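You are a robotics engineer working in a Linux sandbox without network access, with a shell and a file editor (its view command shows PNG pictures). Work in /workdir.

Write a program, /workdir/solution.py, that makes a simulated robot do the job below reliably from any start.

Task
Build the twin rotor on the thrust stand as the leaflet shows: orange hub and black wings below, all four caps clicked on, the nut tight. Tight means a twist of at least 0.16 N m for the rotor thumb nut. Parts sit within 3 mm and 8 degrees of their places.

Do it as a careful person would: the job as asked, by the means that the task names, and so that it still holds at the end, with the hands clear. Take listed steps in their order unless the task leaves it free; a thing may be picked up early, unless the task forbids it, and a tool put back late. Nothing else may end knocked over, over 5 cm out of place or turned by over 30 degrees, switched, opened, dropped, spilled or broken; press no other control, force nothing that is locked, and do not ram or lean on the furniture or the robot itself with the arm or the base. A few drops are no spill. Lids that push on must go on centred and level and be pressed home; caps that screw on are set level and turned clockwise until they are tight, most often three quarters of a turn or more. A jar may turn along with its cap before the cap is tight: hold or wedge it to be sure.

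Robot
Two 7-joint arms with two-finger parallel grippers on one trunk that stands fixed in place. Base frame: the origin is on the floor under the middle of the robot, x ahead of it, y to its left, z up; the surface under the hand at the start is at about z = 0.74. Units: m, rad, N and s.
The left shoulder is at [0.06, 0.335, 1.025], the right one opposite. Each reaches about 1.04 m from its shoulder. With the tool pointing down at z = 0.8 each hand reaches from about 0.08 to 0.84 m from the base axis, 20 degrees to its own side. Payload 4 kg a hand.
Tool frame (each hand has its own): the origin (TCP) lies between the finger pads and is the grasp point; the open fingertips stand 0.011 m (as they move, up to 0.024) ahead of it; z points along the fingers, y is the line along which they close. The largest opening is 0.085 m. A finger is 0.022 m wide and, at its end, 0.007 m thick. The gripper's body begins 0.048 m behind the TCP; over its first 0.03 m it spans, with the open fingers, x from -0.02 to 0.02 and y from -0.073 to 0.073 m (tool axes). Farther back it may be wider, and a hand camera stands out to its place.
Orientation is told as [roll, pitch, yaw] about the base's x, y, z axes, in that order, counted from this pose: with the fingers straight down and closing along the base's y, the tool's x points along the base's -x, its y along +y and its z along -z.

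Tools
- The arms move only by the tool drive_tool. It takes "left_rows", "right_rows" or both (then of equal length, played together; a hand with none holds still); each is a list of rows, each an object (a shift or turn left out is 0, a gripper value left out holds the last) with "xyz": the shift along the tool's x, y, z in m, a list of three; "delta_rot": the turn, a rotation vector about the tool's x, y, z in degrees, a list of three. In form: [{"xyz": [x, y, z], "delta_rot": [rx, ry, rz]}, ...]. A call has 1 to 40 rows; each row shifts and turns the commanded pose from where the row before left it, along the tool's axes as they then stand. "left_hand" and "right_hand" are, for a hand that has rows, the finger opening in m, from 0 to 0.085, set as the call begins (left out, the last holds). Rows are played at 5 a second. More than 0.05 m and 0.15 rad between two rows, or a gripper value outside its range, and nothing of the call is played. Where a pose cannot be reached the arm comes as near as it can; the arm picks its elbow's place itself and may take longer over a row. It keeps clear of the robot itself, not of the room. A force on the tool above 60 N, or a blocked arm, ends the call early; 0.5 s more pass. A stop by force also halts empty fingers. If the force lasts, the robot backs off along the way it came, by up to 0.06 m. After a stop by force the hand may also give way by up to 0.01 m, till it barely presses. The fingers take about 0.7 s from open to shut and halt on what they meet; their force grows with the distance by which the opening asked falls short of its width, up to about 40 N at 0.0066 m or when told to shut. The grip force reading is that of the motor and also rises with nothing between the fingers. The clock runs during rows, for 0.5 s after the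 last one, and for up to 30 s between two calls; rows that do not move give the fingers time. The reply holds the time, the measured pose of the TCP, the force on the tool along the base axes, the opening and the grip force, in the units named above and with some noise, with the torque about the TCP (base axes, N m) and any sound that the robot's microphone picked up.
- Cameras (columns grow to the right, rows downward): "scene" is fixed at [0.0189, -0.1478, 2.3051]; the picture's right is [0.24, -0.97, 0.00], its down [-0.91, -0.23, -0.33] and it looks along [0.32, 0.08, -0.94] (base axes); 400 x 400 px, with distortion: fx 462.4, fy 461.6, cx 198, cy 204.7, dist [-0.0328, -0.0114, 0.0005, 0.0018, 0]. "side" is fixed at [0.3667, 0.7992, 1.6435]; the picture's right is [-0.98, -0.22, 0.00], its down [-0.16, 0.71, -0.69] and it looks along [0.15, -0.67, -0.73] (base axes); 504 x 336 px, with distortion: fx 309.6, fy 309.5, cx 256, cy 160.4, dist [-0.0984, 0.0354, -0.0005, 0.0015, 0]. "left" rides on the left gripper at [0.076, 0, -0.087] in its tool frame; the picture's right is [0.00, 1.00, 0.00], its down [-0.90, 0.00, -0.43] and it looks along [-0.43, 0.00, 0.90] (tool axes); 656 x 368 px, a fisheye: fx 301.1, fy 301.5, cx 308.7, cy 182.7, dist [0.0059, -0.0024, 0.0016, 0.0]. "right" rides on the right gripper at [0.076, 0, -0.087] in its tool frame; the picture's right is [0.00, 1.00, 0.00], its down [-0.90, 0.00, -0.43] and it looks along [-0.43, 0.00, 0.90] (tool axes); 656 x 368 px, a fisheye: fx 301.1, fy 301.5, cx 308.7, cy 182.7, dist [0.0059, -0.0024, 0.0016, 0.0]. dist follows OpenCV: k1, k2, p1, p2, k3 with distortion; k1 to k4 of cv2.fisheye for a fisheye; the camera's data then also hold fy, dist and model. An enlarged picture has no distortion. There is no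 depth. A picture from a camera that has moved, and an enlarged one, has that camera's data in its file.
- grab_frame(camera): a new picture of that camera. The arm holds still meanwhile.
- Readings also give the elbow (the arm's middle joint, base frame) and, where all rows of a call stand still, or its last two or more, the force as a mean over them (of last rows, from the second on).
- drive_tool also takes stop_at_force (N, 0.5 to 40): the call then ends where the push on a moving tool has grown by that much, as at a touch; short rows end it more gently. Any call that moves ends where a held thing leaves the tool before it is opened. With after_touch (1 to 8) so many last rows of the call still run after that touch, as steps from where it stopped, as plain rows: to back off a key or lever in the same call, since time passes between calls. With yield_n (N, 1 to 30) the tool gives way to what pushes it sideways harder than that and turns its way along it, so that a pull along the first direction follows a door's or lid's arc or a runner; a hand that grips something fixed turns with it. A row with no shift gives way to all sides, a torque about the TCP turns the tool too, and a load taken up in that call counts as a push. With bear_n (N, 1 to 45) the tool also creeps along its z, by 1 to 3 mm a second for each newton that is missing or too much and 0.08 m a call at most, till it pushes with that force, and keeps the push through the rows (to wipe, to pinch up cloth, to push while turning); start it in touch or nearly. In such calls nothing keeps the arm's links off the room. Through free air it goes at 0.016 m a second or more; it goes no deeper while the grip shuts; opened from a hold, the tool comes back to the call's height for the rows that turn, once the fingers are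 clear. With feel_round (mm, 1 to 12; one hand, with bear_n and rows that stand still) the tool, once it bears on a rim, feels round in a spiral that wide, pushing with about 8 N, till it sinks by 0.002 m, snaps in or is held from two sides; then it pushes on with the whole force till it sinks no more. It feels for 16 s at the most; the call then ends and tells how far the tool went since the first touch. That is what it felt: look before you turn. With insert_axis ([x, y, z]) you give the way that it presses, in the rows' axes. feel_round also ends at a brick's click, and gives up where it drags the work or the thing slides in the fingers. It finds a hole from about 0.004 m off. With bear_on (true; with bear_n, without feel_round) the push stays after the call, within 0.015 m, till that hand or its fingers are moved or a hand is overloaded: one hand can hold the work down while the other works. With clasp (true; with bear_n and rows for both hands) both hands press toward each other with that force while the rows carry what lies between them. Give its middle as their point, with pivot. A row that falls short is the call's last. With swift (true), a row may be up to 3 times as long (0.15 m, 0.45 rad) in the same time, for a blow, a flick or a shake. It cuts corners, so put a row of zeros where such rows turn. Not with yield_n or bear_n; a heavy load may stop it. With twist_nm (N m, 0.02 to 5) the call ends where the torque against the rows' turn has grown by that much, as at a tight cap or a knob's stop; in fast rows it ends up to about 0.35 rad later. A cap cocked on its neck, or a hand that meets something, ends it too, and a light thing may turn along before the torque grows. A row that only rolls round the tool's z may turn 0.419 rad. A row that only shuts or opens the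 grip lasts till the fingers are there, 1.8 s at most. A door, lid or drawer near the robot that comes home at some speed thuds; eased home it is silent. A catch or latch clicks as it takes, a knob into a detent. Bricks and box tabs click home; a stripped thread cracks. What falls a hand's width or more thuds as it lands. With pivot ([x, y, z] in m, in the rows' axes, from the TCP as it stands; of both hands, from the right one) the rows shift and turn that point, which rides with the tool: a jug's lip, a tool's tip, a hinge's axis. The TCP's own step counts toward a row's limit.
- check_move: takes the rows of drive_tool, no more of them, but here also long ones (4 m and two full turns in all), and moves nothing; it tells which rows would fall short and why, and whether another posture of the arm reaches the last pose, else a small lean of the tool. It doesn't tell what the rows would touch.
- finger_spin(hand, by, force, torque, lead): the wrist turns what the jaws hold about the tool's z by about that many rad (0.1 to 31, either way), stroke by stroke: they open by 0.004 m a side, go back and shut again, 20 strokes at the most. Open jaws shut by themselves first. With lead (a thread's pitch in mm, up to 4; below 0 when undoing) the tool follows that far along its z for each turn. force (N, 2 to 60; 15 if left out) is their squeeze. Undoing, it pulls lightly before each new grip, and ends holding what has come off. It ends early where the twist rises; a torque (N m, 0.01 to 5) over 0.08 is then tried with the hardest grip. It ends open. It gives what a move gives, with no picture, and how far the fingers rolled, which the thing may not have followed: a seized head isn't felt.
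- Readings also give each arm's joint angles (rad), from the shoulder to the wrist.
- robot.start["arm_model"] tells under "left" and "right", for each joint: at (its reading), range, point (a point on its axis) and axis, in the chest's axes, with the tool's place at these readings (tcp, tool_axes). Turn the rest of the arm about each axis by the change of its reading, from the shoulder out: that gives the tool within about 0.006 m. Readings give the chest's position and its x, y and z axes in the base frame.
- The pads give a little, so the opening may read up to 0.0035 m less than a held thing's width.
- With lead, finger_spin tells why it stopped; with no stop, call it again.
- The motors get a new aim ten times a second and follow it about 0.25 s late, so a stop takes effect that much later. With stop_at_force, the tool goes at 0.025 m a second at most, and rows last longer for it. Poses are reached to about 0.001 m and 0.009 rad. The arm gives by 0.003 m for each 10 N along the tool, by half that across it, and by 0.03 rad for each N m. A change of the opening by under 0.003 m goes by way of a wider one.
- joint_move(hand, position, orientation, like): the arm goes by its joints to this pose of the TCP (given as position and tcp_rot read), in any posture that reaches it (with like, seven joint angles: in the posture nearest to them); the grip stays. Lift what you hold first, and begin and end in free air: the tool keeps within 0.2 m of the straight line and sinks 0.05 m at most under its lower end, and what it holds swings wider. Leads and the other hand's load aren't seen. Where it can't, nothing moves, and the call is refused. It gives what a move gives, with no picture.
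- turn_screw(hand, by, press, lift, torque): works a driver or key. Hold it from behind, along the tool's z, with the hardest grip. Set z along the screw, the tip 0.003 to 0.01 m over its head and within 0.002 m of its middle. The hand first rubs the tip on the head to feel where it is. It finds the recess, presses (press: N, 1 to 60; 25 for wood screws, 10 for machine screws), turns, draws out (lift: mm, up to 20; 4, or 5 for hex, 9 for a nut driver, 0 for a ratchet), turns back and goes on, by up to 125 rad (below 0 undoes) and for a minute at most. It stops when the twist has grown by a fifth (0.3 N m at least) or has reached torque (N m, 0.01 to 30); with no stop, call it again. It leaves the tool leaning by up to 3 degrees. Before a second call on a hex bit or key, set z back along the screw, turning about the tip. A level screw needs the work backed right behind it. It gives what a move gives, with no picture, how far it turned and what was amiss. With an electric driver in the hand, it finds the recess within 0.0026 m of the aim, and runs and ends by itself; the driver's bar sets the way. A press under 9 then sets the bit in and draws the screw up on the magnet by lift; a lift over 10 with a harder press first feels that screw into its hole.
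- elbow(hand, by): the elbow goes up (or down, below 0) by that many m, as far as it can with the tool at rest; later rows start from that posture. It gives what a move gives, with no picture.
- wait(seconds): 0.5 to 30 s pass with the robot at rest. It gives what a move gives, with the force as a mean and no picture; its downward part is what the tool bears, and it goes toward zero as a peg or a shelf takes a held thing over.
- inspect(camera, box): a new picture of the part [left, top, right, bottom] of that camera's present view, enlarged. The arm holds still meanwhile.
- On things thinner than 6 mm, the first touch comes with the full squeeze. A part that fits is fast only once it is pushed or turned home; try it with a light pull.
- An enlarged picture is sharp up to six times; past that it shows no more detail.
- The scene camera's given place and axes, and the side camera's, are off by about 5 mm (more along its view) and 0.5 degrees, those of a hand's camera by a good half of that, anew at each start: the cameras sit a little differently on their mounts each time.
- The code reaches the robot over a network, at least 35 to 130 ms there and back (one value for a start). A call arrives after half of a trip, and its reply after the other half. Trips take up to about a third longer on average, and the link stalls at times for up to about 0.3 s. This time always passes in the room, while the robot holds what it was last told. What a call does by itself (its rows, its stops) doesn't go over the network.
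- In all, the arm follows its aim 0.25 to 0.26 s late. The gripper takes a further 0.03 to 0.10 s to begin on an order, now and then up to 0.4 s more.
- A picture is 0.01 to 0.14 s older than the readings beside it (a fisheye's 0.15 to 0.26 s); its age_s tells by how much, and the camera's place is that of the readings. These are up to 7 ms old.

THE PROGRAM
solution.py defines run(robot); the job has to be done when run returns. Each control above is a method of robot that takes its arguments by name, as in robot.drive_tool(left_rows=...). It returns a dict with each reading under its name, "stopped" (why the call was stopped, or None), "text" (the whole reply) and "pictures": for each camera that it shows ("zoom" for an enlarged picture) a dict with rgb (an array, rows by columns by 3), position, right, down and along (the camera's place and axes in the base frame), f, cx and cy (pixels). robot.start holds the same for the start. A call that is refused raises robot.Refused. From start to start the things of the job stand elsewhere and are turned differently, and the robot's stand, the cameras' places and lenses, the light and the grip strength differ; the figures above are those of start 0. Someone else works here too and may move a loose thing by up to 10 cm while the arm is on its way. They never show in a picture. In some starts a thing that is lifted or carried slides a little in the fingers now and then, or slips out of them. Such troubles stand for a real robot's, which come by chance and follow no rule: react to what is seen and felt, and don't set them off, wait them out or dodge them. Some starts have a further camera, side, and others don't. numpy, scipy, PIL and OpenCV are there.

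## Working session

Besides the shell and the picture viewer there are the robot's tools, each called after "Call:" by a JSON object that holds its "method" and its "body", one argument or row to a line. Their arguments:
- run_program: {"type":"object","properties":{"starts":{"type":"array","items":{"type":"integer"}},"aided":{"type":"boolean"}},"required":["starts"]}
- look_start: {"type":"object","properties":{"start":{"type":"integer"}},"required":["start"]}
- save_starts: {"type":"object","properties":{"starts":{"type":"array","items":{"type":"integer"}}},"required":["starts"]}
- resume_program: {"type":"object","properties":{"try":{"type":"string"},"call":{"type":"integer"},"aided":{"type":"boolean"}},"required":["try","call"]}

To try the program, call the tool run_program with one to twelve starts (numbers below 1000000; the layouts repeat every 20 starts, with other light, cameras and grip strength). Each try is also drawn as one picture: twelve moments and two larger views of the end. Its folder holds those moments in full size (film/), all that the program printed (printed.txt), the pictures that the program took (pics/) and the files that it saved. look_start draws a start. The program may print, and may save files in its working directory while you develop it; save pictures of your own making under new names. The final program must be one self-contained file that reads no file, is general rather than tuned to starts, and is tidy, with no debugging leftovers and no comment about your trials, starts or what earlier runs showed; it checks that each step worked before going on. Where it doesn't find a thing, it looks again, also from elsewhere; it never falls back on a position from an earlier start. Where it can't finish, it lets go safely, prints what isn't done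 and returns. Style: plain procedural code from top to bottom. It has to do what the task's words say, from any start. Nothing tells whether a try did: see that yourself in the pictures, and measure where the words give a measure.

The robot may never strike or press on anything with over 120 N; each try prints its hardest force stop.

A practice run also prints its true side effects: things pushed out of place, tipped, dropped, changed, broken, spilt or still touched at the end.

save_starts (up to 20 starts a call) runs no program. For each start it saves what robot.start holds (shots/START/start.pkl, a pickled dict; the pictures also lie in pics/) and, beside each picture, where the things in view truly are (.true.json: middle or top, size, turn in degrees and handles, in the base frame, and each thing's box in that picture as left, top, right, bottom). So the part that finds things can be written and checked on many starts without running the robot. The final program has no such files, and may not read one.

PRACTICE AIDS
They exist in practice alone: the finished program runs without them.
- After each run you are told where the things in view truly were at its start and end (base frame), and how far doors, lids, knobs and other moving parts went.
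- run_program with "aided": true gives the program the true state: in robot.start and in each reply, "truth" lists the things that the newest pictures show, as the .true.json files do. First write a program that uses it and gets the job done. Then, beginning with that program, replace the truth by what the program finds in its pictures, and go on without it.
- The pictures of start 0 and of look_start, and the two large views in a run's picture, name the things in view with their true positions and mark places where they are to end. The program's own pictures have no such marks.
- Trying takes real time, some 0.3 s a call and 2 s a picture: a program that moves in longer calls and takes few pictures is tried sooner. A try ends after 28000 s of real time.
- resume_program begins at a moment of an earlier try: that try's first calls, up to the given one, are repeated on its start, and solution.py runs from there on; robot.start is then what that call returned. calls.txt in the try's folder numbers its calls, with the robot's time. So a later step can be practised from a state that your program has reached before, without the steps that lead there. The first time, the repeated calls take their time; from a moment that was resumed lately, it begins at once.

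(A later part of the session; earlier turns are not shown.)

```bash
cd /workdir && cat src/c_arms.py src/d_fit.py
```

```text
# ---------------------------------------------------------------- moving and looking

MOUNT = frame(0.0764, 0, -0.087, 0, -25.49 * DEG, 0) @ frame(yaw=90 * DEG)
# The covariance of the tool's place and turn about the commanded ones.
SCATTER = np.diag(np.repeat([0.6 * MM, 0.2 * DEG], 3) ** 2)


class Setback(Exception):
    """Something went otherwise than planned: the hand has to draw back and look again."""


def note(reply):
    """Keeps the readings of a reply."""
    for hand, arm in arms.items():
        arm.update(tool=tool_frame(np.r_[reply[hand + "_position"], reply[hand + "_tcp_rot"]]),
                   width=reply[hand + "_width"], force=np.array(reply[hand + "_ft_force"]),
                   joints=np.array(reply[hand + "_joint angles"]))
    return reply


def restart_aim(hand, yaw_near):
    """After a move that no rows account for, only the reading tells the commanded pose."""
    arms[hand].update(aim=tool_pose(arms[hand]["tool"], yaw_near), spread=2 * SCATTER)


def correct_aim(hand, start):
    """Weighs the reading after a move from start into the aim, as a Kalman filter does."""
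    arm, lever = arms[hand], np.eye(6)
    aim, tool = tool_frame(arm["aim"]), arm["tool"]
    lever[:3, 3:] = np.cross(np.eye(3), aim[:3, 3] - start[:3]).T
    spread = lever @ arm["spread"] @ lever.T + 0.02 * SCATTER
    gain = spread @ np.linalg.inv(spread + SCATTER * (1 + arm["force"] @ arm["force"] / 8))
    turn = Rotation.from_matrix(tool[:3, :3] @ aim[:3, :3].T).as_rotvec()
    change = gain @ np.r_[tool[:3, 3] - aim[:3, 3], turn]
    innovation(hand, np.r_[tool[:3, 3] - aim[:3, 3], turn], spread)  # dev
    aim[:3, 3] += change[:3]
    aim[:3, :3] = Rotation.from_rotvec(change[3:]).as_matrix() @ aim[:3, :3]
    arm.update(aim=tool_pose(aim, arm["aim"][5]), spread=spread - gain @ spread)


def between(poses, step=0.047, turn=0.14):
    """Poses in small steps along straight pieces, from the first of the given ones to the last."""
    result = [poses[0]]
    for start, end in zip(poses, poses[1:]):
        change = end - start
        count = int(max(np.linalg.norm(change[:3]) / step, np.linalg.norm(change[3:]) / turn)) + 1
        result += [start + change * (k + 1) / count for k in range(count)]
    return np.array(result)


def apart(poses, tool):
    """How far poses are from a tool frame; a turn counts as it moves a point 0.14 m away."""
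    return np.linalg.norm((tool_frame(poses) - tool) * [0.1, 0.1, 0.1, 1], axis=(-1, -2))


def rows_along(start, poses):
    """Rows from a pose through others, rounded as the robot rounds them, and where they end."""
    rows, aim = [], tool_frame(start)
    for tool in tool_frame(poses):
        move = inverse(aim) @ tool
        shift = move[:3, 3].round(4)
        turn = Rotation.from_matrix(move[:3, :3]).as_rotvec(degrees=True).round(2)
        rows.append({"xyz": shift.tolist(), "delta_rot": turn.tolist()})
        move[:3, 3], move[:3, :3] = shift, Rotation.from_rotvec(turn, degrees=True).as_matrix()
        aim = aim @ move
    return rows, tool_pose(aim, poses[-1][5])


def drive(robot, hand, goals, rest=0, opening=None, step=0.047, **options):
    """Moves the tool through the goals and then holds it still for some rows.

    Rows count from the commanded pose, which is kept as the arm's aim.
    """
    arm = arms[hand]
    poses = between([arm["aim"], *goals], step)
    poses = np.vstack([poses, np.tile(poses[-1], (rest, 1))])
    if opening is not None:
        options[hand + "_hand"] = float(np.clip(opening, 0, 0.085))
    for first in range(0, len(poses) - 1, 40):
        piece = poses[first:first + 41]
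        rows, end = rows_along(arm["aim"], piece[1:])
        reply = note(robot.drive_tool(**{hand + "_rows": rows}, **options))
        arm["aim"] = end
        if reply["stopped"] or "out of reach" in reply["text"]:
            restart_aim(hand, piece[apart(piece, arm["tool"]).argmin(), 5])
            return reply
    correct_aim(hand, poses[0])
    return reply


def travel(robot, hand, goals, **options):
    """A move that has to arrive."""
    reply = drive(robot, hand, goals, **options)
    if reply["stopped"]:
        raise Setback(reply["stopped"].split(";")[0])
    if apart(goals[-1], arms[hand]["tool"]) > 0.015:
        raise Setback("the arm fell short")


def snap(robot, hand, point, radius):
    """An enlarged picture of a ball about a point, from where the hand rests."""
    lens = arms[hand]["lens"]
    rows, columns = lens["rgb"].shape[:2]
    local = carried(inverse(arms[hand]["tool"] @ MOUNT), np.array([point]))[0]
    distance = np.linalg.norm(local)
    spot = (lens["cx"], lens["cy"]) + lens["f"] * np.arccos(local[2] / distance) * unit(local[:2])
    half = np.clip(lens["f"] * np.arctan(radius / distance), 30, 210) * np.ones(2)
    half[1] = min(half[1], rows / 2 - 1)
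    spot = np.clip(spot, half, (columns, rows) - half)
    box = [int(value) for value in (*(spot - half), *(spot + half))]
    zoom = robot.inspect(camera=hand, box=box)["pictures"]["zoom"]
    picture = {"hand": hand, "image": zoom["rgb"], "f": zoom["f"],
               "centre": np.array([zoom["cx"], zoom["cy"]]),
               "axes": np.array([zoom["right"], zoom["down"], zoom["along"]]).T,
               "reading": arms[hand]["tool"], "width": arms[hand]["width"],
               "tones": np.sqrt(zoom["rgb"].astype(np.float32) / 255)}
    return placed_picture(picture, arms[hand]["calibration"])


def placed_picture(picture, calibration):
    """A picture with the frames of its camera and its tool.

    The calibration holds the camera's offset on its mount (six values) and the turn of the
    axes that come with the pictures (three values).
    """
    tool = picture["reading"].copy()
    turned = Rotation.from_rotvec(calibration[6:]).as_matrix() @ picture["axes"]
    tool[:3, :3] = turned @ MOUNT[:3, :3].T
    return dict(picture, tool=tool, frame=tool @ MOUNT @ frame(*calibration[:6]),
                screens=[(finger_solids(picture["width"]) + HAND_SOLIDS[:1], tool)])


# ---------------------------------------------------------------- fitting a shape's edges

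def pixels(picture, points):
    """Where points of the base frame appear in a picture."""
    local = (points - picture["frame"][:3, 3]) @ picture["frame"][:3, :3]
    return picture["centre"] + picture["f"] * local[..., :2] / np.maximum(local[..., 2:], 1e-3)


def in_picture(picture, spots, border=3):
    rows, columns = picture["image"].shape[:2]
    return ((spots > border) & (spots < np.array([columns, rows]) - 1 - border)).all(-1)


def sample(image, spots):
    spots = spots.astype(np.float32)
    return cv2.remap(image, spots[..., 0], spots[..., 1], cv2.INTER_LINEAR,
                     borderMode=cv2.BORDER_REPLICATE)


def pixel_size(picture, place):
    depth = (place[:3, 3] - picture["frame"][:3, 3]) @ picture["frame"][:3, 2]
    return max(depth, 0.05) / picture["f"]


def visible_edges(model, place, picture, screens):
    """The edge points that a picture can show (in the part's frame), and their image normals."""
    eye = picture["frame"][None, :3, 3]
    local_eye = carried(inverse(place), eye)[0]
    edges = [(model["points"], model["tangents"])]
    for x, y, radius, bottom, top in model["posts"]:
        away = local_eye[:2] - (x, y)
        spread = np.arccos(min(1.0, radius / np.linalg.norm(away)))
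        for angle in np.arctan2(away[1], away[0]) + np.array([-spread, spread]):
            flank = np.array([x + radius * np.cos(angle), y + radius * np.sin(angle)]) / MM
            edges.append(line((*flank, bottom / MM), (*flank, top / MM)))
    points, tangents = (np.vstack(column) for column in zip(*edges))
    sight = unit(local_eye - points)
    keep = np.linalg.norm(np.cross(sight, tangents), axis=1) > 0.3
    keep &= (points[:, 2] < model["dome"]) | ((points * sight)[:, :2].sum(1) < 0)
    keep &= ~hidden(model["solids"], points, local_eye, -0.1 * MM)
    placed = carried(place, points)
    for solids, where in list(screens) + picture["screens"]:
        back = inverse(where)
        keep &= ~hidden(solids, carried(back, placed), carried(back, eye)[0], 0.3 * MM)
    spots = pixels(picture, placed)
    keep &= in_picture(picture, spots)
    along = unit(pixels(picture, carried(place, points + 1e-4 * tangents)) - spots)
    return points[keep], np.c_[-along[:, 1], along[:, 0]][keep]


def nearest_edges(picture, spots, normals, span):
    """Offset along each normal to the strongest edge within span pixels, and its strength."""
    offsets = np.arange(-int(span) - 3, int(span) + 4)
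    along = np.c_[normals[:, 1], -normals[:, 0]]
    across = spots[:, None] + offsets[:, None] * normals[:, None]
    profile = sum(sample(picture["tones"], across + k * along[:, None]) for k in (-1.5, 0, 1.5)) / 3
    slope = np.linalg.norm(ndimage.gaussian_filter1d(profile, 0.9, axis=1, order=1), axis=2)
    peaks = (slope[:, 1:-1] >= slope[:, :-2]) & (slope[:, 1:-1] > slope[:, 2:])
    worth = peaks * slope[:, 1:-1] * np.exp(-(offsets[1:-1] / span) ** 2)
    best, rows = worth.argmax(1) + 1, np.arange(len(spots))
    before, peak, after = (slope[rows, best + k] for k in (-1, 0, 1))
    fine = np.clip(0.5 * (before - after) / np.minimum(before - 2 * peak + after, -1e-6), -1, 1)
    return offsets[best] + fine, peak * peaks[rows, best - 1]


def fit(model, place, pictures, sigma, screens=(), prior=None, pivot=None,
        spans=(2.5, 1.5, 1.0, 0.6, 0.6)):
    """Moves a shape onto the edges in the pictures; returns its frame and the share of edges seen.

    sigma is how far (mm, degrees) it may be from prior, along the axes of the frame pivot;
    spans are the search widths in mm, one for each round.
    """
    prior = place if prior is None else prior
    pivot = prior if pivot is None else pivot
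    sigma = np.array(sigma, float) * np.repeat([MM, DEG], 3) + 1e-7
    base = inverse(pivot) @ prior
    start = inverse(pivot) @ place @ inverse(base)
    change = np.r_[start[:3, 3], Rotation.from_matrix(start[:3, :3]).as_euler("xyz")]
    nudges = np.vstack([np.zeros(6), 1e-5 * np.eye(6)])
    share = 0.0
    for span in spans:
        places = pivot @ frame(*(change + nudges).T) @ base
        slopes, misses, strengths, sizes = [], [], [], []
        for picture in pictures:
            points, normals = visible_edges(model, places[0], picture, screens)
            if len(points):
                size = pixel_size(picture, places[0])
                spots = pixels(picture, carried(places, points))
                miss, strength = nearest_edges(picture, spots[0], normals,
                                               max(2.0, span * MM / size))
                slopes.append(((spots[1:] - spots[0]) * normals).sum(2).T * size / 1e-5)
                misses.append(miss * size)
                strengths.append(strength)
                sizes.append(np.full(len(points), size))
        if sum(map(len, misses)) < 12:
            return place, 0.0
        slope, miss, strength, size = map(np.concatenate, (slopes, misses, strengths, sizes))
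        noise = np.maximum(0.25 * span * MM, 0.6 * size)
        step = np.zeros(6)
        for _ in range(5):
            left = miss - slope @ step
            weight = strength / (strength + 0.02) / (1 + (left / noise) ** 2) / (4 * noise) ** 2
            step = np.linalg.solve(slope.T * weight @ slope + np.diag(sigma ** -2),
                                   slope.T @ (weight * miss) - change / sigma ** 2)
        change = change + step
        share = np.mean((np.abs(left) < np.maximum(0.45 * MM, 1.2 * size)) & (strength > 0.008))
    return pivot @ frame(*change) @ base, share


def best_places(model, places, pictures, step, screens=(), count=1):
    """Those of many frames, about step apart, whose edges match the pictures best."""
    middle = places[len(places) // 2]
    total = np.zeros(len(places))
    for picture in pictures:
        points, normals = visible_edges(model, middle, picture, screens)
        if len(points) < 12:
            continue
        every = len(points) // 120 + 1
        points, normals = points[::every], normals[::every].astype(np.float32)
        blur = max(0.8, 0.45 * step / pixel_size(picture, middle))
        smooth = cv2.GaussianBlur(picture["tones"], (0, 0), blur)
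        spots = pixels(picture, carried(places, points))
        ahead, behind = (sample(smooth, spots + k * blur * normals) for k in (1, -1))
        contrast = np.linalg.norm(ahead - behind, axis=2) * in_picture(picture, spots)
        total += (contrast / (contrast + 0.06)).mean(1)
    return places[np.argsort(-total)[:count]]


def grid(*ranges):
    """Frames on a grid; each of the six ranges is 0 or (reach, step), in mm or degrees."""
    axes = [np.arange(-(span[0] // span[1]), span[0] // span[1] + 1) * span[1] * scale
            if span else np.zeros(1) for span, scale in zip(ranges, np.repeat([MM, DEG], 3))]
    return frame(*(values.ravel() for values in np.meshgrid(*axes, indexing="ij")))
```

```bash
cd /workdir && cat src/e_find.py src/f_reach.py
```

```text
# ---------------------------------------------------------------- finding things by their colours

def dots(xs, ys, z):
    return np.array([[x, y, z] for x in xs for y in ys]) * MM


def hoop(radius, z):
    return ring(radius, z)[0][::int(2 + radius / 4)]


def hub_looks(colour):
    return [(colour, dots([41], [0], 6)), (colour, hoop(8.3, 34)),
            (colour, dots([-43, -38, -18, 18, 38, 43], [-6, 0, 6], 8)),
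            ("not " + colour, dots([-52, 52], [-5, 5], 3)),
            ("not " + colour, dots([-40, -30, 30, 40], [-20, 20], 6))]


def wing_looks(colour, tip):
    return [(tip, dots([140], [0], 5)), (tip, dots([134, 140, 146], [-4, 4], 7)),
            (colour, dots([55, 75, 95, 115, 124], [-8, 0, 8], 8)),
            (colour, dots([8, 16, 24, 32], [-3, 3], 11)),
            ("not " + tip, dots([135, 145, 156], [-17, 17], 5))]


def on_leaflet(ups, ys):
    return np.array([[148 * up, y, 264 * up] for up in ups for y in ys]) * MM


# What each thing looks like from above: patches of points with their colour.
LOOKS = {
    "leaflet": [("white", on_leaflet([0.03], [0])),
                ("white", on_leaflet([0.04, 0.1], range(-200, 201, 25))),
                ("white", on_leaflet([0.05, 0.1, 0.2, 0.3, 0.4], [-200, 200])),
                ("not white", dots([-12], range(-200, 201, 50), 0)),
                ("not white", on_leaflet([0.02, 0.06, 0.1], [-226])),
                ("not white", on_leaflet([0.02, 0.06, 0.1], [226]))],
    "rest": [("wood", dots([0], [40], 5)), ("wood", dots([-62, 62], [-45, -20, 0, 20, 45], 5)),
             ("wood", dots([-40, -15, 15, 40], [-47, 47], 5)),
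             ("not wood", dots([-78, 78], [-45, -20, 20, 45], 3)),
             ("not wood", dots([-55, -20, 20, 55], [-63, 63], 3))],
    "stand": [("black", dots([38], [0], 12)), ("black", dots([-50, 50], [-45, -20, 20, 45], 12)),
              ("black", dots([-25, 0, 25], [-69, 69], 12)), ("metal", dots([-7, 7], [-25, 25], 34)),
              ("not black", dots([-64, 64], [-60, -20, 20, 60], 3)),
              ("not black", dots([-40, 0, 40], [-84, 84], 3))],
    "panel": [("shade", dots([0], [0], 16)), ("metal", hoop(8.7, 16)),
              ("brown", dots([-32, -16, 0, 16, 32], [-32, 32], 3)),
              ("brown", dots([-32, 32], [-16, 0, 16], 3)), ("brown", hoop(20, 3))],
    "orange hub": hub_looks("orange"),
    "blue hub": hub_looks("blue"),
    "motor": [("shade", dots([0], [0], 20)), ("coil", hoop(14, 20)), ("not coil", hoop(29, 8)),
              ("shade", hoop(21, 17)), ("not coil", dots([-3, 3], [-3, 3], 20))],
    "black wing": wing_looks("black", "orange"),
    "white wing": wing_looks("white", "blue"),
    "nut": [("yellow", dots([10], [0], 16)), ("yellow", hoop(12, 16)), ("not yellow", hoop(24, 8))],
    "cap": [("red", dots([0], [0], 14)), ("red", hoop(4.5, 14)), ("not red", hoop(15, 7))],
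    "spacer": [("shade", dots([0], [0], 20)), ("shade", hoop(2.5, 20)), ("metal", hoop(8.3, 20)),
               ("not coil", hoop(15, 18)), ("not black", hoop(24, 8)), ("not white", hoop(17, 10))],
}
FURNITURE = ("stand", "leaflet", "rest", "wall")
# The turn after which a thing looks the same again; 0 for round things.
PERIOD = {"leaflet": 2 * np.pi, "rest": np.pi, "stand": np.pi, "panel": np.pi / 2,
          "orange hub": np.pi, "blue hub": np.pi, "black wing": 2 * np.pi, "white wing": 2 * np.pi,
          "motor": 0, "nut": 0, "cap": 0, "spacer": 0}


def table_grey(pictures):
    colours = np.vstack([picture["image"][:340:4, ::4].reshape(-1, 3) for picture in pictures])
    plain = (colours.max(1) < 1.35 * colours.min(1)) & (colours.min(1) > 60)
    return np.percentile(colours[plain], 60, axis=0).astype(np.float32)


def colour_maps(picture):
    """For each colour, how well each pixel has it (0 to 1), in the light of the table's grey."""
    if "colours" not in picture:
        balanced = picture["image"] / arms[picture["hand"]]["grey"]
        hue, sat, value = cv2.split(cv2.cvtColor(balanced, cv2.COLOR_RGB2HSV))

        def ramp(values, zero, one):
            return np.clip((values - zero) / (one - zero), 0, 1)

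        def tint(middle, width):
            return ramp(np.abs(wrap(hue - middle, 360)), width + 3, width)

        vivid, pale = ramp(sat, 0.25, 0.4), ramp(sat, 0.3, 0.15)
        picture["colours"] = {
            "red": tint(0, 7) * vivid * ramp(value, 0.4, 0.7), "yellow": tint(42, 5) * vivid,
            "orange": tint(18, 5) * vivid, "blue": tint(222, 12) * vivid,
            "wood": tint(34, 8) * ramp(sat, 0.2, 0.3),
            "brown": tint(13, 11) * ramp(sat, 0.08, 0.2),
            "coil": cv2.dilate(tint(23, 12) * ramp(sat, 0.15, 0.3), np.ones((3, 3))),
            "black": ramp(value, 0.85, 0.6) * pale, "white": ramp(value, 1.1, 1.35) * pale,
            "shade": ramp(value, 1.0, 0.65), "metal": ramp(value, 0.45, 0.75) * pale}
    return picture["colours"]


def colour_at(picture, colour, points):
    spots = pixels(picture, points)
    columns, rows = np.moveaxis(np.clip(spots + 0.5, 0, len(picture["image"]) - 1).astype(int), -1, 0)
    values = colour_maps(picture)[colour.removeprefix("not ")][rows, columns]
    return (1 - values if colour.startswith("not ") else values) * in_picture(picture, spots)


def colour_score(kind, picture, places):
    score = 1.0
    for colour, points in LOOKS[kind][1:]:
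        score = score * colour_at(picture, colour, carried(places, points)).mean(-1)
    return score


def in_sight(picture, points, screens):
    seen = in_picture(picture, pixels(picture, points))
    for solids, where in list(screens) + picture["screens"]:
        back = inverse(where)
        eye = carried(back, picture["frame"][None, :3, 3])[0]
        seen[seen] = ~hidden(solids, carried(back, points[seen]), eye, 0)
    return seen


def colour_guesses(kind, picture, area, screens):
    """Scores and frames where the colours of a picture suggest the thing, within an area."""
    step = (5 if kind in FURNITURE else 2) * MM
    colour, (anchor,) = LOOKS[kind][0]
    xs, ys = np.meshgrid(np.arange(*area[0], step), np.arange(*area[1], step))
    seeds = np.c_[xs.ravel(), ys.ravel(), np.full(xs.size, TABLE + anchor[2])]
    seeds = seeds[colour_at(picture, colour, seeds) > 0.5]
    seeds = seeds[in_sight(picture, seeds, screens)]
    if kind == "panel":
        seeds = seeds[colour_at(picture, "brown", seeds[:, None] + hoop(25, -13)).mean(1) > 0.5]
    if not len(seeds):
        return []
    best, yaws = np.zeros(len(seeds)), np.zeros(len(seeds))
    places = np.tile(np.eye(4), (len(seeds), 1, 1))
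    turns = (-25 * DEG, 26 * DEG) if kind == "leaflet" else (0, PERIOD[kind] or DEG)
    for yaw in np.arange(*turns, 5 * DEG):
        places[:] = frame(yaw=yaw)
        places[:, :3, 3] = seeds - places[0, :3, :3] @ anchor
        score = colour_score(kind, picture, places)
        yaws[score > best] = yaw
        best = np.maximum(best, score)
    guesses = []
    while best.max() > 0.12 and len(guesses) < 8:
        index = best.argmax()
        guesses.append((best[index], frame(*seeds[index], yaw=yaws[index]) @ frame(*-anchor)))
        best[np.linalg.norm(seeds - seeds[index], axis=1) < 0.015] = 0
    return guesses


def looseness(kind):
    """How far (mm, degrees) a thing on the table may be from a first guess at it."""
    if "wing" in kind:
        return [5, 5, 5, 8, 5, 5]
    return [5, 5, 0.3, 0, 0, 5 if PERIOD[kind] else 0]


def unrolled(place, across=None):
    """A wing's frame turned about its root till its y axis lies along across, or else level."""
    across = np.cross([0, 0, 1], place[:3, 0]) if across is None else across
    across = unit(across * np.sign(across @ place[:3, 1]))
    up = unit(np.cross(place[:3, 0], across))
    root = frame(0.015, 0, ROOT_HEIGHT / 2)
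    result = place @ root
    result[:3, :3] = np.transpose([np.cross(across, up), across, up])
    return result @ inverse(root)


def middle(kind, place):
    return place @ frame(0.07 if "wing" in kind else 0.0)


def overlap(kind, place, things):
    """Whether the middle of a thing would lie in or on one of some others."""
    point = carried(middle(kind, place), np.array([[0, 0, 0.006]]))
    for thing in things:
        local = carried(inverse(thing["place"]), point)
        if distance_to(SHAPES[thing["kind"]]["bulk"], local)[0] < 0.005:
            return True
    return False


def find(kind, pictures, area, count, screens=()):
    """Up to count things of a kind that the pictures show on the table, the surest first.

    A place counts for less where a close look has failed to show that kind before.
    """
    guesses = [guess for picture in (pictures if count else [])
               for guess in colour_guesses(kind, picture, area, screens)]
    found, tried = [], []
    for _, guess in sorted(guesses, key=lambda guess: -guess[0])[:12 + 6 * count]:
        sure = [thing for thing in found if thing["score"] > 0.55]
        if len(sure) == count:
            break
        if overlap(kind, guess, sure) or any(gap(guess, other) < 0.006 for other in tried):
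            continue
        probes = carried(guess, np.vstack([points for _, points in LOOKS[kind]]))
        views = [picture for picture in pictures if in_sight(picture, probes, screens).mean() > 0.8]
        place = guess
        if kind in FURNITURE:
            places = guess @ grid((24, 4), (24, 4), 0, 0, 0, (6, 3))
            place = best_places(SHAPES[kind], places, views, 4 * MM, screens)[0]
        place, share = fit(SHAPES[kind], place, views, looseness(kind), screens,
                           spans=(5, 4, 3, 2, 1.5, 1))
        tried += [guess, place]
        if share:
            colours = np.mean([colour_score(kind, picture, place) ** 0.5 for picture in views])
            doubts = sum(other == kind and gap(place, where) < 0.008
                         for other, where in world["doubts"])
            found.append({"kind": kind, "place": unrolled(place) if "wing" in kind else place,
                          "score": share * colours * 0.7 ** doubts})
    things = []
    for thing in sorted(found, key=lambda thing: -thing["score"]):
        if thing["score"] > 0.15 and not overlap(kind, thing["place"], things):
            things.append(thing)
    return things[:count]


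# ---------------------------------------------------------------- reach and room

WRIST, STRETCH = 0.3096, 0.70
PARK = {hand: np.array([0.42, 0.55 * SIDE[hand], 1.08, 0, 0, 2.6 * SIDE[hand]]) for hand in HANDS}


def forward(hand, joints):
    """For a stack of joint angles: the tool's frames, their Jacobians and the elbow's heights."""
    model = arms[hand]["model"]
    place = np.tile(world["chest"], (len(joints), 1, 1))
    turn = np.tile(np.eye(4), (len(joints), 1, 1))
    axes, points = [], []
    for axis, point, angle in zip(unit(np.array(model["axis"])), np.array(model["point"]),
                                  (joints - model["at"]).T):
        axes.append(place[:, :3, :3] @ axis)
        points.append(place[:, :3, :3] @ point + place[:, :3, 3])
        cross = np.cross(np.eye(3), axis)
        turn[:, :3, :3] = (np.eye(3) + np.multiply.outer(np.sin(angle), cross)
                           + np.multiply.outer(1 - np.cos(angle), cross @ cross))
        turn[:, :3, 3] = point - turn[:, :3, :3] @ point
        place = place @ turn
    tool = np.eye(4)
    tool[:3] = np.transpose([*model["tool_axes"], model["tcp"]])
    tools, axes, points = place @ tool, np.stack(axes, 1), np.stack(points, 1)
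    jacobians = np.concatenate([np.cross(axes, tools[:, None, :3, 3] - points), axes], -1)
    return tools, np.swapaxes(jacobians, 1, 2), points[:, 3, 2]


def follow(hand, joints, goals):
    """The least joint motion that brings the tool to nearby goals, and what then remains."""
    for _ in range(2):
        tools, jacobians, elbows = forward(hand, joints)
        turns = np.cross(tools[:, :3, :3], goals[:, :3, :3], axis=1).sum(2) / 2
        misses = np.c_[goals[:, :3, 3] - tools[:, :3, 3], turns]
        flipped = np.swapaxes(jacobians, 1, 2)
        step = flipped @ np.linalg.solve(jacobians @ flipped + 2e-5 * np.eye(6), misses[..., None])
        joints = joints + np.clip(step[..., 0], -0.5, 0.5)
    return joints, np.linalg.norm(misses[:, :3], axis=1), elbows


def along_paths(paths, count):
    """Each of a stack of paths (lists of poses) with every piece cut into count steps."""
    shares = (np.arange(count)[:, None] + 1) / count
    poses = paths[:, :-1, None] + shares * np.diff(paths, axis=1)[:, :, None]
    return poses.reshape(len(paths), -1, 6)


def strain(hand, paths):
    """How hard each path is on the arm, coming from its parking place; infinite if out of reach."""
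    poses = along_paths(np.concatenate([np.tile(PARK[hand], (len(paths), 1, 1)), paths], 1), 6)
    lowest, highest = np.transpose(arms[hand]["model"]["range"])
    lowest[3] += 0.12
    joints = np.tile(arms[hand]["home"], (len(paths), 1))
    worst = np.zeros(len(paths))
    for goals in np.swapaxes(tool_frame(poses), 0, 1):
        joints, misses, elbows = follow(hand, joints, goals)
        margin = np.minimum(joints - lowest, highest - joints)
        cost = 3 * np.exp(-np.maximum(margin, 0) / 0.15).sum(1) + 10 * np.maximum(1.15 - elbows, 0)
        cost += 0.25 * np.exp(-joints[:, 3])
        worst = np.maximum(worst, np.where((margin.min(1) < 0) | (misses > 0.02), np.inf, cost))
    return worst


def wrist_offset(hand, poses):
    """From the shoulder to the wrist."""
    shoulder = world["chest"] @ np.r_[arms[hand]["model"]["point"][1], 1]
    return (tool_frame(poses) @ [0, 0, -WRIST, 1] - shoulder)[..., :3]


def wound(hand, tools):
    """The poses of tool frames, with the yaw in the range through which that wrist can turn."""
    offset = wrist_offset(hand, tool_pose(tools))
    return tool_pose(tools, np.arctan2(offset[..., 1], offset[..., 0]) + SIDE[hand] * np.pi)


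def ready(hand, poses):
    """The upright poses in front of the robot in which a hand turns to face its next poses."""
    result = np.zeros_like(poses) + [0.48, 0.25 * SIDE[hand], 1.07, 0, 0, 0]
    result[..., 5] = SIDE[hand] * np.clip(SIDE[hand] * poses[..., 5], 0.25, 5.65)
    return result


def backed(poses, distance):
    """Poses drawn back along the fingers."""
    result = np.array(poses, float)
    result[..., :3] -= distance * tool_frame(poses)[..., :3, 2]
    return result


def aloft(hand, poses):
    """Poses raised to the height for travel, and drawn in as far as the arm's length requires."""
    result = np.array(poses, float)
    result[..., 2] = np.maximum(result[..., 2], TABLE + SHAFT_TIP + 0.07)
    offset = wrist_offset(hand, result)
    span = np.linalg.norm(offset[..., :2], axis=-1, keepdims=True)
    most = np.sqrt(STRETCH ** 2 - offset[..., 2:] ** 2)
    result[..., :2] += unit(offset[..., :2]) * (np.clip(span, 0.25, most) - span)
    return result


def skin(solids, spacing):
    """Points all over the surfaces of solids."""
    def steps(start, end):
        return np.linspace(start, end, int((end - start) / spacing) + 2)

    points = []
    for kind, size in solids:
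        if kind == "block":
            cloud = np.stack(np.meshgrid(*map(steps, *size)), -1).reshape(-1, 3)
            points.append(cloud[((cloud == size[0]) | (cloud == size[1])).any(1)])
        else:
            angles, heights = np.meshgrid(steps(0, 2 * np.pi * size[2]) / size[2], steps(*size[3:]))
            points.append(np.c_[size[0] + size[2] * np.cos(angles).ravel(),
                                size[1] + size[2] * np.sin(angles).ravel(), heights.ravel()])
    return np.vstack(points)


def distance_to(solids, points):
    """The distance from each point to the nearest solid; below zero inside one."""
    points, distances = np.ascontiguousarray(points.T), []
    for kind, size in solids:
        if kind == "block":
            over = np.maximum(size[0, :, None] - points, points - size[1, :, None])
        else:
            over = np.stack([np.hypot(points[0] - size[0], points[1] - size[1]) - size[2],
                             np.maximum(size[3] - points[2], points[2] - size[4])])
        distances.append(np.sqrt((np.maximum(over, 0) ** 2).sum(0)) + np.minimum(over.max(0), 0))
    return np.min(distances, axis=0)


def crowding(places, points, things, margin=0.0):
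    """How close points that ride along paths of frames come to things; infinite at a touch."""
    cloud = (places[..., :3, :].reshape(-1, 4).astype(np.float32)
             @ np.vstack([points.T, np.ones(len(points))]).astype(np.float32))
    cloud = cloud.reshape(-1, 3, len(points))
    lowest, highest = cloud.min(2), cloud.max(2)
    room = np.full((len(things) + 1, len(cloud)), 0.03)
    room[-1] = lowest[:, 2] - TABLE + 0.004
    for thing, nearest in zip(things, room):
        model = SHAPES[thing["kind"]]
        corners = carried(thing["place"], model["corners"]).astype(np.float32)
        low, high = corners.min(0) - 0.014, corners.max(0) + 0.014
        near = np.flatnonzero(((lowest < high) & (highest > low)).all(1))
        close = cloud[near]
        rows, columns = np.nonzero(((close > low[:, None]) & (close < high[:, None])).all(1))
        if len(rows):
            local = carried(inverse(thing["place"]), close[rows, :, columns])
            np.minimum.at(nearest, near[rows], distance_to(model["bulk"], local))
    free = room.reshape(len(room), len(places), -1).min(2) - margin
    return np.where(free > 0.0004, np.exp(-np.abs(free) / 0.003), np.inf).sum(0)


def hand_crowding(tools, opening, things, slack=0.0):
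    """The crowding of a hand, whose fingertips may come closer to things than the rest of it."""
    fingers = finger_solids(opening)
    tips, links = fingers[0:2] + fingers[4:6], fingers[2:4] + fingers[6:8]
    return (crowding(tools, skin(tips, 0.006), things, -slack)
            + crowding(tools, skin(links + HAND_SOLIDS, 0.013), things, 0.004 - slack))


def in_reach(robot, hand, path):
    """Whether the robot itself says that a hand can follow a path from where it is."""
    start = arms[hand]["aim"]
    rows, _ = rows_along(start, between([start, *path], 0.2, 0.5)[1:])
    return "fall short" not in robot.check_move(**{hand + "_rows": rows})["text"]


def keep_way(hand, path):
    """Keeps a path as the way back, in short steps from its viewpoint on."""
    arms[hand]["way"] = np.vstack([between(path[:3]), between(path[2:], 0.012)[1:]])


def set_out(robot, hand, path, count, first=0, **options):
    """Follows the first poses of a path, and comes to rest."""
    keep_way(hand, path)
    travel(robot, hand, path[first:count], rest=3, **options)


def withdraw(robot, hand):
    """Takes a hand back the way it came."""
    way = arms[hand]["way"]
    passed = way[:apart(way, arms[hand]["tool"]).argmin()] if len(way) else way
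    if len(passed) and (stopped := drive(robot, hand, passed[::-1])["stopped"]):
        raise Setback(stopped.split(";")[0])
    arms[hand]["way"] = []


def park(robot, hand):
    """Takes a hand out of the way, and its arm back into its usual posture."""
    arm = arms[hand]
    withdraw(robot, hand)
    if arm["aim"][2] < TABLE + SHAFT_TIP + 0.06:
        drive(robot, hand, [aloft(hand, arm["aim"])])
    drive(robot, hand, [PARK[hand]])
    if np.abs(arm["joints"] - arm["home"]).max() > 0.45 or apart(PARK[hand], arm["tool"]) > 0.01:
        note(robot.joint_move(hand=hand, position=PARK[hand][:3].tolist(),
                              orientation=PARK[hand][3:].tolist(), like=arm["home"].tolist()))
        restart_aim(hand, PARK[hand][5])


def wake(robot):
    """Takes in what the start tells about the robot."""
    note(robot.start)
    world.update(chest=frame(*robot.start["chest position"]), things=[], doubts=[])
    world["chest"][:3, :3] = np.transpose(robot.start["chest axes"])
    for hand, arm in arms.items():
        arm.update(model=robot.start["arm_model"][hand], lens=robot.start["pictures"][hand],
                   calibration=np.zeros(9), way=[], load=None)
        restart_aim(hand, 0.0)
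        home = np.array([[-0.55, 0.27, 0.0, 1.44, 0.0, 1.44, 1.09]])
        arm["home"] = follow(hand, home, tool_frame([PARK[hand]]))[0][0]
```

```bash
cd /workdir && cat src/g_calibrate.py src/h_plan.py src/i_stock.py
```

```text
# ---------------------------------------------------------------- calibrating on the stand's screws

def socket_pixel(picture, point):
    """Where the dark socket of the screw near a point appears; None if it doesn't show."""
    step = 0.1 * MM
    xs, ys = np.mgrid[-110:111, -110:111] * step
    points = point + np.stack([xs, ys, 0 * xs], -1)
    spots = pixels(picture, points)
    grey = np.log(sample(picture["image"].mean(2).astype(np.float32), spots) + 10)
    radius = np.hypot(xs, ys)[70:-70, 70:-70]
    head, socket = (radius > 2.7 * MM) & (radius < 3.5 * MM), radius < 2 * MM
    match = cv2.filter2D(grey, -1, (head / head.sum() - socket / socket.sum()).astype(np.float32))
    best = np.unravel_index(match.argmax(), match.shape)
    if match[best] > 0.3 and in_picture(picture, spots[best], 15):
        return spots[best]
    return None


def solve_calibration(pictures, stand):
    """The camera's calibration, the stand's frame as that hand knows it, and the typical miss."""
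    sightings = []
    for index, picture in enumerate(pictures):
        screws = carried(stand, SCREWS)
        seen = in_sight(picture, screws, [(SHAPES["stand"]["solids"][1:], stand)])
        for screw, point in zip(SCREWS[seen], screws[seen]):
            spot = socket_pixel(picture, point)
            if spot is not None:
                sightings.append((index, screw, spot))

    def moved_stand(values):
        return stand @ frame(*values[9:12], yaw=values[12])

    def misses(values):
        views = [placed_picture(picture, values[:9]) for picture in pictures]
        place = moved_stand(values)
        off = [(pixels(views[index], carried(place, screw[None]))[0] - spot)
               * pixel_size(views[index], place) / (0.15 * MM) for index, screw, spot in sightings]
        turns = [Rotation.from_matrix(view["tool"][:3, :3] @ view["reading"][:3, :3].T).as_rotvec()
                 / 0.0015 for view in views]
        return np.concatenate(off + turns + [values / 0.006])

    solved = least_squares(misses, np.zeros(13), x_scale=1e-3, loss="soft_l1")
    miss = np.median(np.abs(solved.fun[:2 * len(sightings)])) * 0.15 * MM
    return solved.x[:9], moved_stand(solved.x), miss if len(sightings) >= 14 else np.inf


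def view_poses(hand, point, distance, tilt, yaws):
    """Poses from which the camera sees a point a little short of the fingertips."""
    tools = tool_frame([[0, 0, 0, 0, -tilt, yaw] for yaw in yaws])
    tools[:, :3, 3] = point - (tools @ MOUNT @ [0, -0.3 * distance, distance, 1])[:, :3]
    return wound(hand, tools)


def calibration_views(hand, stand):
    """Five poses above the shaft's tip that differ as much as they can, ordered by their yaw."""
    point, yaws = stand[:3, 3] + [0, 0, SCREWS[0, 2]], np.arange(0, 360, 15) * DEG
    poses = np.vstack([view_poses(hand, point, distance, tilt * DEG, yaws)
                       for distance, tilt in ((0.31, 0), (0.32, 20), (0.35, 35), (0.42, 35))])
    poses = poses[poses[:, 2] > TABLE + SHAFT_TIP + 0.025]
    cost = (strain(hand, np.stack([ready(hand, poses), poses], 1))
            + hand_crowding(tool_frame(poses)[:, None], 0.085, world["things"]))
    poses = poses[cost < max(2.0, np.sort(cost)[8])]
    turns = tool_frame(poses)[:, :3, :3].reshape(-1, 9)
    chosen = [np.abs(poses[:, 5]).argmax()]
    while len(chosen) < 5:
        chosen.append(np.linalg.norm(turns[:, None] - turns[chosen], axis=2).min(1).argmax())
    return sorted(poses[chosen], key=lambda pose: -abs(pose[5]))


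def calibrate(robot, hand, stand):
    """Calibrates a hand's camera, with more pictures if the first ones don't agree."""
    pictures = []
    for rise in (0.0, 0.02, 0.01):
        for pose in calibration_views(hand, stand):
            drive(robot, hand, [shifted(pose, dz=rise)], rest=3)
            pictures.append(snap(robot, hand, stand[:3, 3], 0.095))
        calibration, place, miss = solve_calibration(pictures, stand)
        if miss < 0.25 * MM:
            arms[hand].update(calibration=calibration, stand=place)
            return True
    return False


# ---------------------------------------------------------------- choosing hand and grip

WIDTH = {"motor": 44 * MM, "spacer": 22 * MM, "cap": 16 * MM, "nut": 32 * MM, "panel": 24 * MM,
         "orange hub": 22 * MM, "blue hub": 22 * MM, "black wing": 16 * MM, "white wing": 16 * MM}
# How far above a part's foot the fingertips end.
GRIP_HEIGHT = {"motor": 3 * MM, "spacer": 3 * MM, "cap": 2.5 * MM, "nut": 2.5 * MM,
               "panel": 5 * MM, "orange hub": 15 * MM, "blue hub": 15 * MM}
# Grips on a wing's root: cost, the hand's lean toward the tip and to the side (degrees), and the
# place of the pads' lowest corner (mm). Only the first group clears the walls of a hub.
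HUB_GRIPS = [(0, 15, 0, 24, 4.4), (0.1, 25, 0, 22, 3.7), (0.4, 38, 0, 21, 2.6),
             (0.6, 0, 0, 14, 6.5), (0.9, -25, 0, 20, 3), (1.5, -15, 0, -6, 6.5)]
TABLE_GRIPS = [(0, 0, 0, 30, 3), (0.8, 0, 0, 4, 3), (0.8, 0, 8, 30, 4.6), (0.8, 0, -8, 30, 4.6),
               (1.6, 0, 15, 30, 6.5), (1.6, 0, -15, 30, 6.5)]


def grip_frame(kind, yaw, tilt, corner, height, camera):
    """The tool's frame in a part's frame, with the pads' lowest corner at (corner, height).

    The hand leans toward the x axis, turned by yaw; its camera is on the "low" or "high" side.
    """
    tip = frame(yaw=yaw) @ frame(corner, 0, height, 0, tilt) @ frame(-11 * MM)
    turn = frame(yaw=np.pi * (camera == "low")) @ FINGERS_DOWN
    return tip @ turn @ frame(z=-tip_reach(WIDTH[kind]))


def grips(kind, mounting):
    """The ways to hold a part: their costs, and the tool's frames in the part's before and after
    the fingers shut. These differ where the pads roll a wing to lie flat against them."""
    options, upright = [], mounting and kind == "nut"
    for camera in ("low", "high"):
        if "wing" in kind:
            for cost, outward, roll, corner, height in HUB_GRIPS + TABLE_GRIPS * (not mounting):
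                yaw, tips = np.pi * (outward < 0), frame(z=height * MM)
                hold = grip_frame(kind, yaw, abs(outward) * DEG, np.cos(yaw) * corner * MM,
                                  height * MM, camera)
                options.append((cost, tips @ frame(roll=roll * DEG) @ inverse(tips) @ hold, hold))
        else:
            for tilt in np.array(([0] if upright else [0, 15, 25, 38, 50])[camera == "high":]) * DEG:
                corner = max(4, 11 - 12 * np.sin(tilt)) * MM
                for yaw in np.array([0, 25, -25, 40, -40] if "hub" in kind else [0]) * DEG:
                    hold = grip_frame(kind, yaw, tilt, corner, GRIP_HEIGHT[kind], camera)
                    options.append((1.5 * tilt ** 2 + 0.5 * abs(yaw), hold, hold))
    return tuple(np.array(column) for column in zip(*options))


def likenesses(kind):
    """The turns about a part's bore that leave it looking the same."""
    return frame(yaw=np.arange(0, 2 * np.pi - 0.01, PERIOD[kind] or 15 * DEG))


def paths_through(hand, viewpoints, above, poses):
    """A path has five poses: ready, aloft, a viewpoint, plumb above its end, and the end."""
    return np.stack([ready(hand, poses), aloft(hand, viewpoints), viewpoints, above, poses], 1)


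def pick_paths(hand, tools):
    """Paths to parts, with a viewpoint that is drawn back along the fingers."""
    poses = wound(hand, tools)
    above = shifted(poses, dz=0.016)
    return paths_through(hand, backed(above, 0.05), above, poses)


def place_paths(hand, tools, goal):
    """Paths to seats; over a pin the viewpoint is to one side, so that the hub shows."""
    poses = wound(hand, tools)
    above = shifted(poses, dz=goal["rim"] + 0.008)
    across = tools[:, :2, 1]
    outward = (across * (poses[:, :2] - world["stand"][:2, 3])).sum(1, keepdims=True) > -0.005
    aside = np.where(outward, 1, -1) * across * 0.025 * ("hub" in goal["base"])
    return paths_through(hand, shifted(above, *aside.T), above, shifted(poses, dz=0.002))


def path_costs(hand, paths, kind, held, opening, things, part=None, slack=0.0):
    """What it takes to follow each path with open fingers, and all but its end with a part held."""
    tools = tool_frame(along_paths(paths, 4))
    others = [thing for thing in things if thing is not part]
    load = skin(SHAPES[kind]["bulk"], 0.008)
    cost = np.where(np.linalg.norm(wrist_offset(hand, paths[:, -1]), axis=1) < 0.78, 0.0, np.inf)
    for test in (lambda able: 2 * hand_crowding(tools[able, -1:], opening, things, slack),
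                 lambda able: strain(hand, paths[able]),
                 lambda able: hand_crowding(tools[able], opening, things, slack),
                 lambda able: crowding(tools[able, :-4] @ held[able, None], load, others, -slack)):
        able = np.isfinite(cost)
        if able.any():
            cost[able] += test(able)
    return cost


def blindness(paths, part, things):
    """The share of a part that the camera would not see from the viewpoint of each path."""
    points = SHAPES[part["kind"]]["points"]
    points = carried(part["place"], points[::len(points) // 20])
    eyes = np.repeat((tool_frame(paths[:, 2]) @ MOUNT)[:, :3, 3], len(points), 0)
    points = np.tile(points, (len(paths), 1))
    unseen = np.zeros(len(points), bool)
    for thing in things:
        if thing.get("mounted"):
            back = inverse(thing["place"])
            unseen |= hidden(SHAPES[thing["kind"]]["bulk"], carried(back, points),
                             carried(back, eyes), 0)
    return unseen.reshape(len(paths), -1).mean(1)


def plans(parts, goal, things):
    """Ways to bring one of some parts of a kind to a goal, the easiest first.

    Parts near the stand are preferred, since the growing rotor makes them harder to reach.
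    """
    kind, found = goal["kind"], []
    efforts, grasps, holds = grips(kind, goal["base"] != "table")
    turns = likenesses(kind)
    opened, shut = ((turns @ tools[:, None]).reshape(-1, 4, 4) for tools in (grasps, holds))
    held = np.repeat(inverse(holds), len(turns), 0)
    for hand in HANDS:
        within = [part for part in parts if SIDE[hand] * part["place"][1, 3] > -0.28]
        if not within or SIDE[hand] * goal["seat"][1, 3] < -0.28:
            continue
        brings = place_paths(hand, goal["seat"] @ shut, goal)
        placing = path_costs(hand, brings, kind, held, WIDTH[kind] + 0.008, things)
        useful = np.repeat(np.isfinite(placing).reshape(len(holds), -1).any(1), len(turns))
        for part in within if useful.any() else []:
            fetches = pick_paths(hand, part["place"] @ opened)
            picking = np.full(len(opened), np.inf)
            for opening, extra in ((WIDTH[kind] + 0.012, 0.0), (WIDTH[kind] + 0.006, 1.0)):
                if np.isinf(picking).all():
                    picking[useful] = extra + path_costs(hand, fetches[useful], kind, held[useful],
                                                         opening, things, part)
                    spread = opening
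            picking += 5 * blindness(fetches, part, things)
            picking += 4 * min(gap(part["place"], world["stand"]), 0.3)
            for grip, effort in enumerate(efforts):
                own = np.arange(len(turns)) + grip * len(turns)
                swing = np.abs(fetches[own, None, -1, 5] - brings[own, -1, 5])
                total = effort + picking[own, None] + placing[own] + 0.1 * swing
                first, second = np.unravel_index(total.argmin(), total.shape)
                if np.isfinite(total.min()):
                    found.append({"cost": total.min(), "hand": hand, "grip": grip, "part": part,
                                  "goal": goal, "opening": spread, "hold": holds[grip],
                                  "grasp": turns[first] @ grasps[grip],
                                  "picked": turns[first], "fetch": fetches[own[first]],
                                  "placed": turns[second], "bring": brings[own[second]]})
    return sorted(found, key=lambda plan: plan["cost"])


# ---------------------------------------------------------------- the leaflet's steps

def rotor(hub, wing):
    return [(kind, hub, frame(yaw=end) @ frame(PIN_RADIUS, 0, height))
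            for kind, height in ((wing, HUB_FLOOR), ("cap", HUB_FLOOR + ROOT_HEIGHT))
            for end in (0, np.pi)]


# Each step: the part, what it goes on, and its seat in the frame of that.
STEPS = [("motor", "stand", frame(z=FLANGE)),
         ("orange hub", "stand", frame(z=60 * MM, yaw=np.pi / 2)),
         *rotor("orange hub", "black wing"),
         ("spacer", "stand", frame(z=94 * MM)),
         ("motor", "stand", frame(z=114 * MM)),
         ("blue hub", "stand", frame(z=134 * MM)),
         *rotor("blue hub", "white wing"),
         ("panel", "stand", frame(z=168 * MM)),
         ("nut", "stand", frame(z=SHOULDER))]


def named(kind, things):
    return next(thing for thing in things if thing["kind"] == kind)


def loose(kind, things):
    return [thing for thing in things if thing["kind"] == kind and not thing.get("mounted")]


def without(part, things):
    return [thing for thing in things if thing is not part]


def step_goal(index, things):
    """Where the part of a step goes; rim is the height of the shaft's or pin's tip over that."""
    kind, base, local = STEPS[index]
    return {"kind": kind, "base": base, "local": local,
            "seat": named(base, things)["place"] @ local,
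            "rim": (SHAFT_TIP if base == "stand" else PIN_TOP) - local[2, 3]}


def table_goal(kind, seat):
    return {"kind": kind, "base": "table", "seat": seat, "rim": 0.03}


def finished_rotor():
    things = [{"kind": "stand", "place": world["stand"]}]
    for index, (kind, _, _) in enumerate(STEPS):
        things.append({"kind": kind, "place": step_goal(index, things)["seat"]})
    return things


def free_seats(part):
    """Places on the table that are clear of all things and of the finished rotor, the best first."""
    kind = part["kind"]
    taken = np.vstack([carried(thing["place"], skin(SHAPES[thing["kind"]]["bulk"], 0.02))[:, :2]
                       for thing in without(part, world["things"]) + finished_rotor()])
    yaws = np.arange(0, PERIOD[kind] or 0.1, 45 * DEG)
    xs, ys, yaws = (values.ravel() for values in np.meshgrid(
        np.arange(0.25, 0.8, 0.02), np.arange(-0.55, 0.55, 0.02), yaws))
    seats = frame(xs, ys, TABLE, yaw=yaws)
    outlines = carried(seats, skin(SHAPES[kind]["bulk"], 0.04))[..., :2]
    clearance = KDTree(taken).query(outlines, distance_upper_bound=0.09)[0].min(1).clip(0, 0.09)
    worth = clearance - 0.15 * np.hypot(xs - 0.45, np.abs(ys) - 0.2)
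    worth[(clearance < 0.03) | (world["table"].find_simplex(outlines) < 0).any(1)] = -np.inf
    chosen = []
    while np.isfinite(worth.max()) and len(chosen) < 24:
        best = worth.argmax()
        chosen.append(seats[best])
        worth[(gap(seats, seats[best]) < 0.12) & (yaws == yaws[best])] = -np.inf
    return chosen


def plans_aside(part, goal=None, later=()):
    """Ways to put a part elsewhere on the table, from where it has a way to its goal later on."""
    for seat in free_seats(part):
        options = plans([part], table_goal(part["kind"], seat), world["things"])
        moved = dict(part, place=seat)
        if options and (goal is None or easy(plans([moved], goal, without(part, later) + [moved]))):
            return options
    return []


def easy(options):
    return bool(options) and options[0]["cost"] < 7


def awkward_parts(first):
    """Rehearses the steps from one on; lists each hard part with its goal and the things by then."""
    things, found = world["things"], []
    for index in range(first, len(STEPS)):
        goal = step_goal(index, things)
        parts = loose(goal["kind"], things)
        options = plans(parts, goal, things)
        part = options[0]["part"] if options else next(iter(parts), None)
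        if part and not easy(options):
            found.append((part, goal, things))
        things = without(part, things) + [{"kind": goal["kind"], "place": goal["seat"],
                                           "mounted": True}]
    return found


def next_plans(index):
    """Ways to do a step, or to set aside a part that is hard to reach or that a wing would shut in."""
    things = world["things"]
    goal = step_goal(index, things)
    parts = loose(goal["kind"], things)
    first_wing = "wing" in goal["kind"] and "hub" in STEPS[index - 1][0]
    for part, its_goal, later in awkward_parts(index) if first_wing else []:
        if aside := plans_aside(part, its_goal, later):
            return aside
    options = plans(parts, goal, things)
    for part in [] if easy(options) else parts:
        if aside := plans_aside(part, goal, things):
            return aside
    neighbours = [thing for thing in things if thing["kind"] in WIDTH and not thing.get("mounted")
                  and any(0 < gap(thing["place"], part["place"]) < 0.16 for part in parts)]
    for neighbour in [] if options else neighbours:
        if plans(parts, goal, without(neighbour, things)) and (aside := plans_aside(neighbour)):
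            return aside
    return options


# ---------------------------------------------------------------- taking stock

# Two rounds of viewpoints for the left hand, mirrored for the right: x, y, pitch and yaw (degrees).
VIEWPOINTS = [[(0.38, 0.40, 0, 90), (0.62, 0.40, 0, 90), (0.62, 0.10, 0, 90), (0.38, 0.10, 0, 90),
               (0.40, 0.25, -40, 25)],
              [(0.58, 0.50, 0, 180), (0.62, 0.12, 0, 180), (0.63, 0.28, 0, 270),
               (0.38, 0.28, 0, 270), (0.45, 0.02, 0, 270)]]


def survey(robot, viewpoints):
    """Wide pictures of the table, by one hand after the other."""
    pictures = []
    for hand, arm in arms.items():
        for x, y, pitch, yaw in viewpoints:
            pose = np.array([x, y * SIDE[hand], 1.07, 0, pitch * DEG, yaw * DEG * SIDE[hand]])
            drive(robot, hand, [pose], rest=2, opening=0.085)
            pictures.append(snap(robot, hand, (arm["tool"] @ MOUNT @ [0, 0, 1, 1])[:3], 1))
        if "grey" not in arm:
            arm["grey"] = table_grey(pictures[-len(viewpoints):-1])
        park(robot, hand)
    return pictures


def screens_of(things, extent="solids"):
    return [(SHAPES[thing["kind"]][extent], thing["place"]) for thing in things]


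def screens_near(thing):
    return screens_of(other for other in without(thing, world["things"])
                      if other["kind"] != "wall" and gap(other["place"], thing["place"]) < 0.3)


def find_stand(robot, pictures):
    """Finds the stand and calibrates both hand cameras on it; tells whether that worked."""
    world["things"] = find("stand", pictures, [(0.3, 0.85), (-0.3, 0.3)], 1)
    for hand in HANDS:
        calibrated = bool(world["things"]) and calibrate(robot, hand, world["things"][0]["place"])
        park(robot, hand)
        if not calibrated:
            return False
        log(hand, arms[hand]["calibration"] * 1000, fmt(arms[hand]["stand"]))  # dev
    x, y = np.mean([arm["stand"][:2, 3] for arm in arms.values()], 0)
    stand = world["stand"] = frame(x, y, TABLE, yaw=wrap(heading(arms["left"]["stand"]), np.pi))
    world["things"] = [{"kind": "stand", "place": stand, "mounted": True},
                       {"kind": "wall", "place": stand}]
    return True


def find_things(pictures):
    """Finds what lies round the stand; tells whether all parts still to go on are among it."""
    pictures = [placed_picture(shot, arms[shot["hand"]]["calibration"]) for shot in pictures]
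    x, y = world["stand"][:2, 3]
    area = [(x - 0.3, x + 0.39), (y - 0.65, y + 0.6)]
    mounted = [thing for thing in world["things"] if thing.get("mounted")]
    screens = screens_of(mounted, "bulk")
    leaflet = (loose("leaflet", world["things"])
               or find("leaflet", pictures, [(x + 0.05, x + 0.39), area[1]], 1, screens))
    screens += screens_of(leaflet)
    things = mounted + loose("wall", world["things"]) + leaflet
    things += find("rest", pictures, area, 2, screens)
    wanted = [kind for kind, _, _ in STEPS[len(mounted) - 1:]]
    for kind in dict.fromkeys(wanted):
        things += find(kind, pictures, area, wanted.count(kind), screens)
    world["things"] = things
    log("; ".join("%s %.2f %s" % (t["kind"], t["score"], (t["place"][:2, 3] * 1000).round()) for t in things if "score" in t and not t.get("mounted")))  # dev
    corners = [carried(thing["place"], SHAPES[thing["kind"]]["corners"])[:, :2]
               for thing in things if thing["kind"] != "wall" and thing.get("score", 1) > 0.4]
    world.setdefault("table", Delaunay(np.vstack(corners)))
    sure = [thing["kind"] for thing in things
            if not thing.get("mounted") and thing.get("score", 0) > 0.4]
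    return bool(leaflet) and all(sure.count(kind) == wanted.count(kind) for kind in wanted)


def take_stock(robot):
    """Finds all things anew, from further viewpoints if the first ones leave some out."""
    pictures = []
    for viewpoints in VIEWPOINTS:
        pictures += survey(robot, viewpoints)
        if ("stand" in world or find_stand(robot, pictures)) and find_things(pictures):
            return
    if "stand" not in world:
        raise Setback("the stand isn't to be seen")
```

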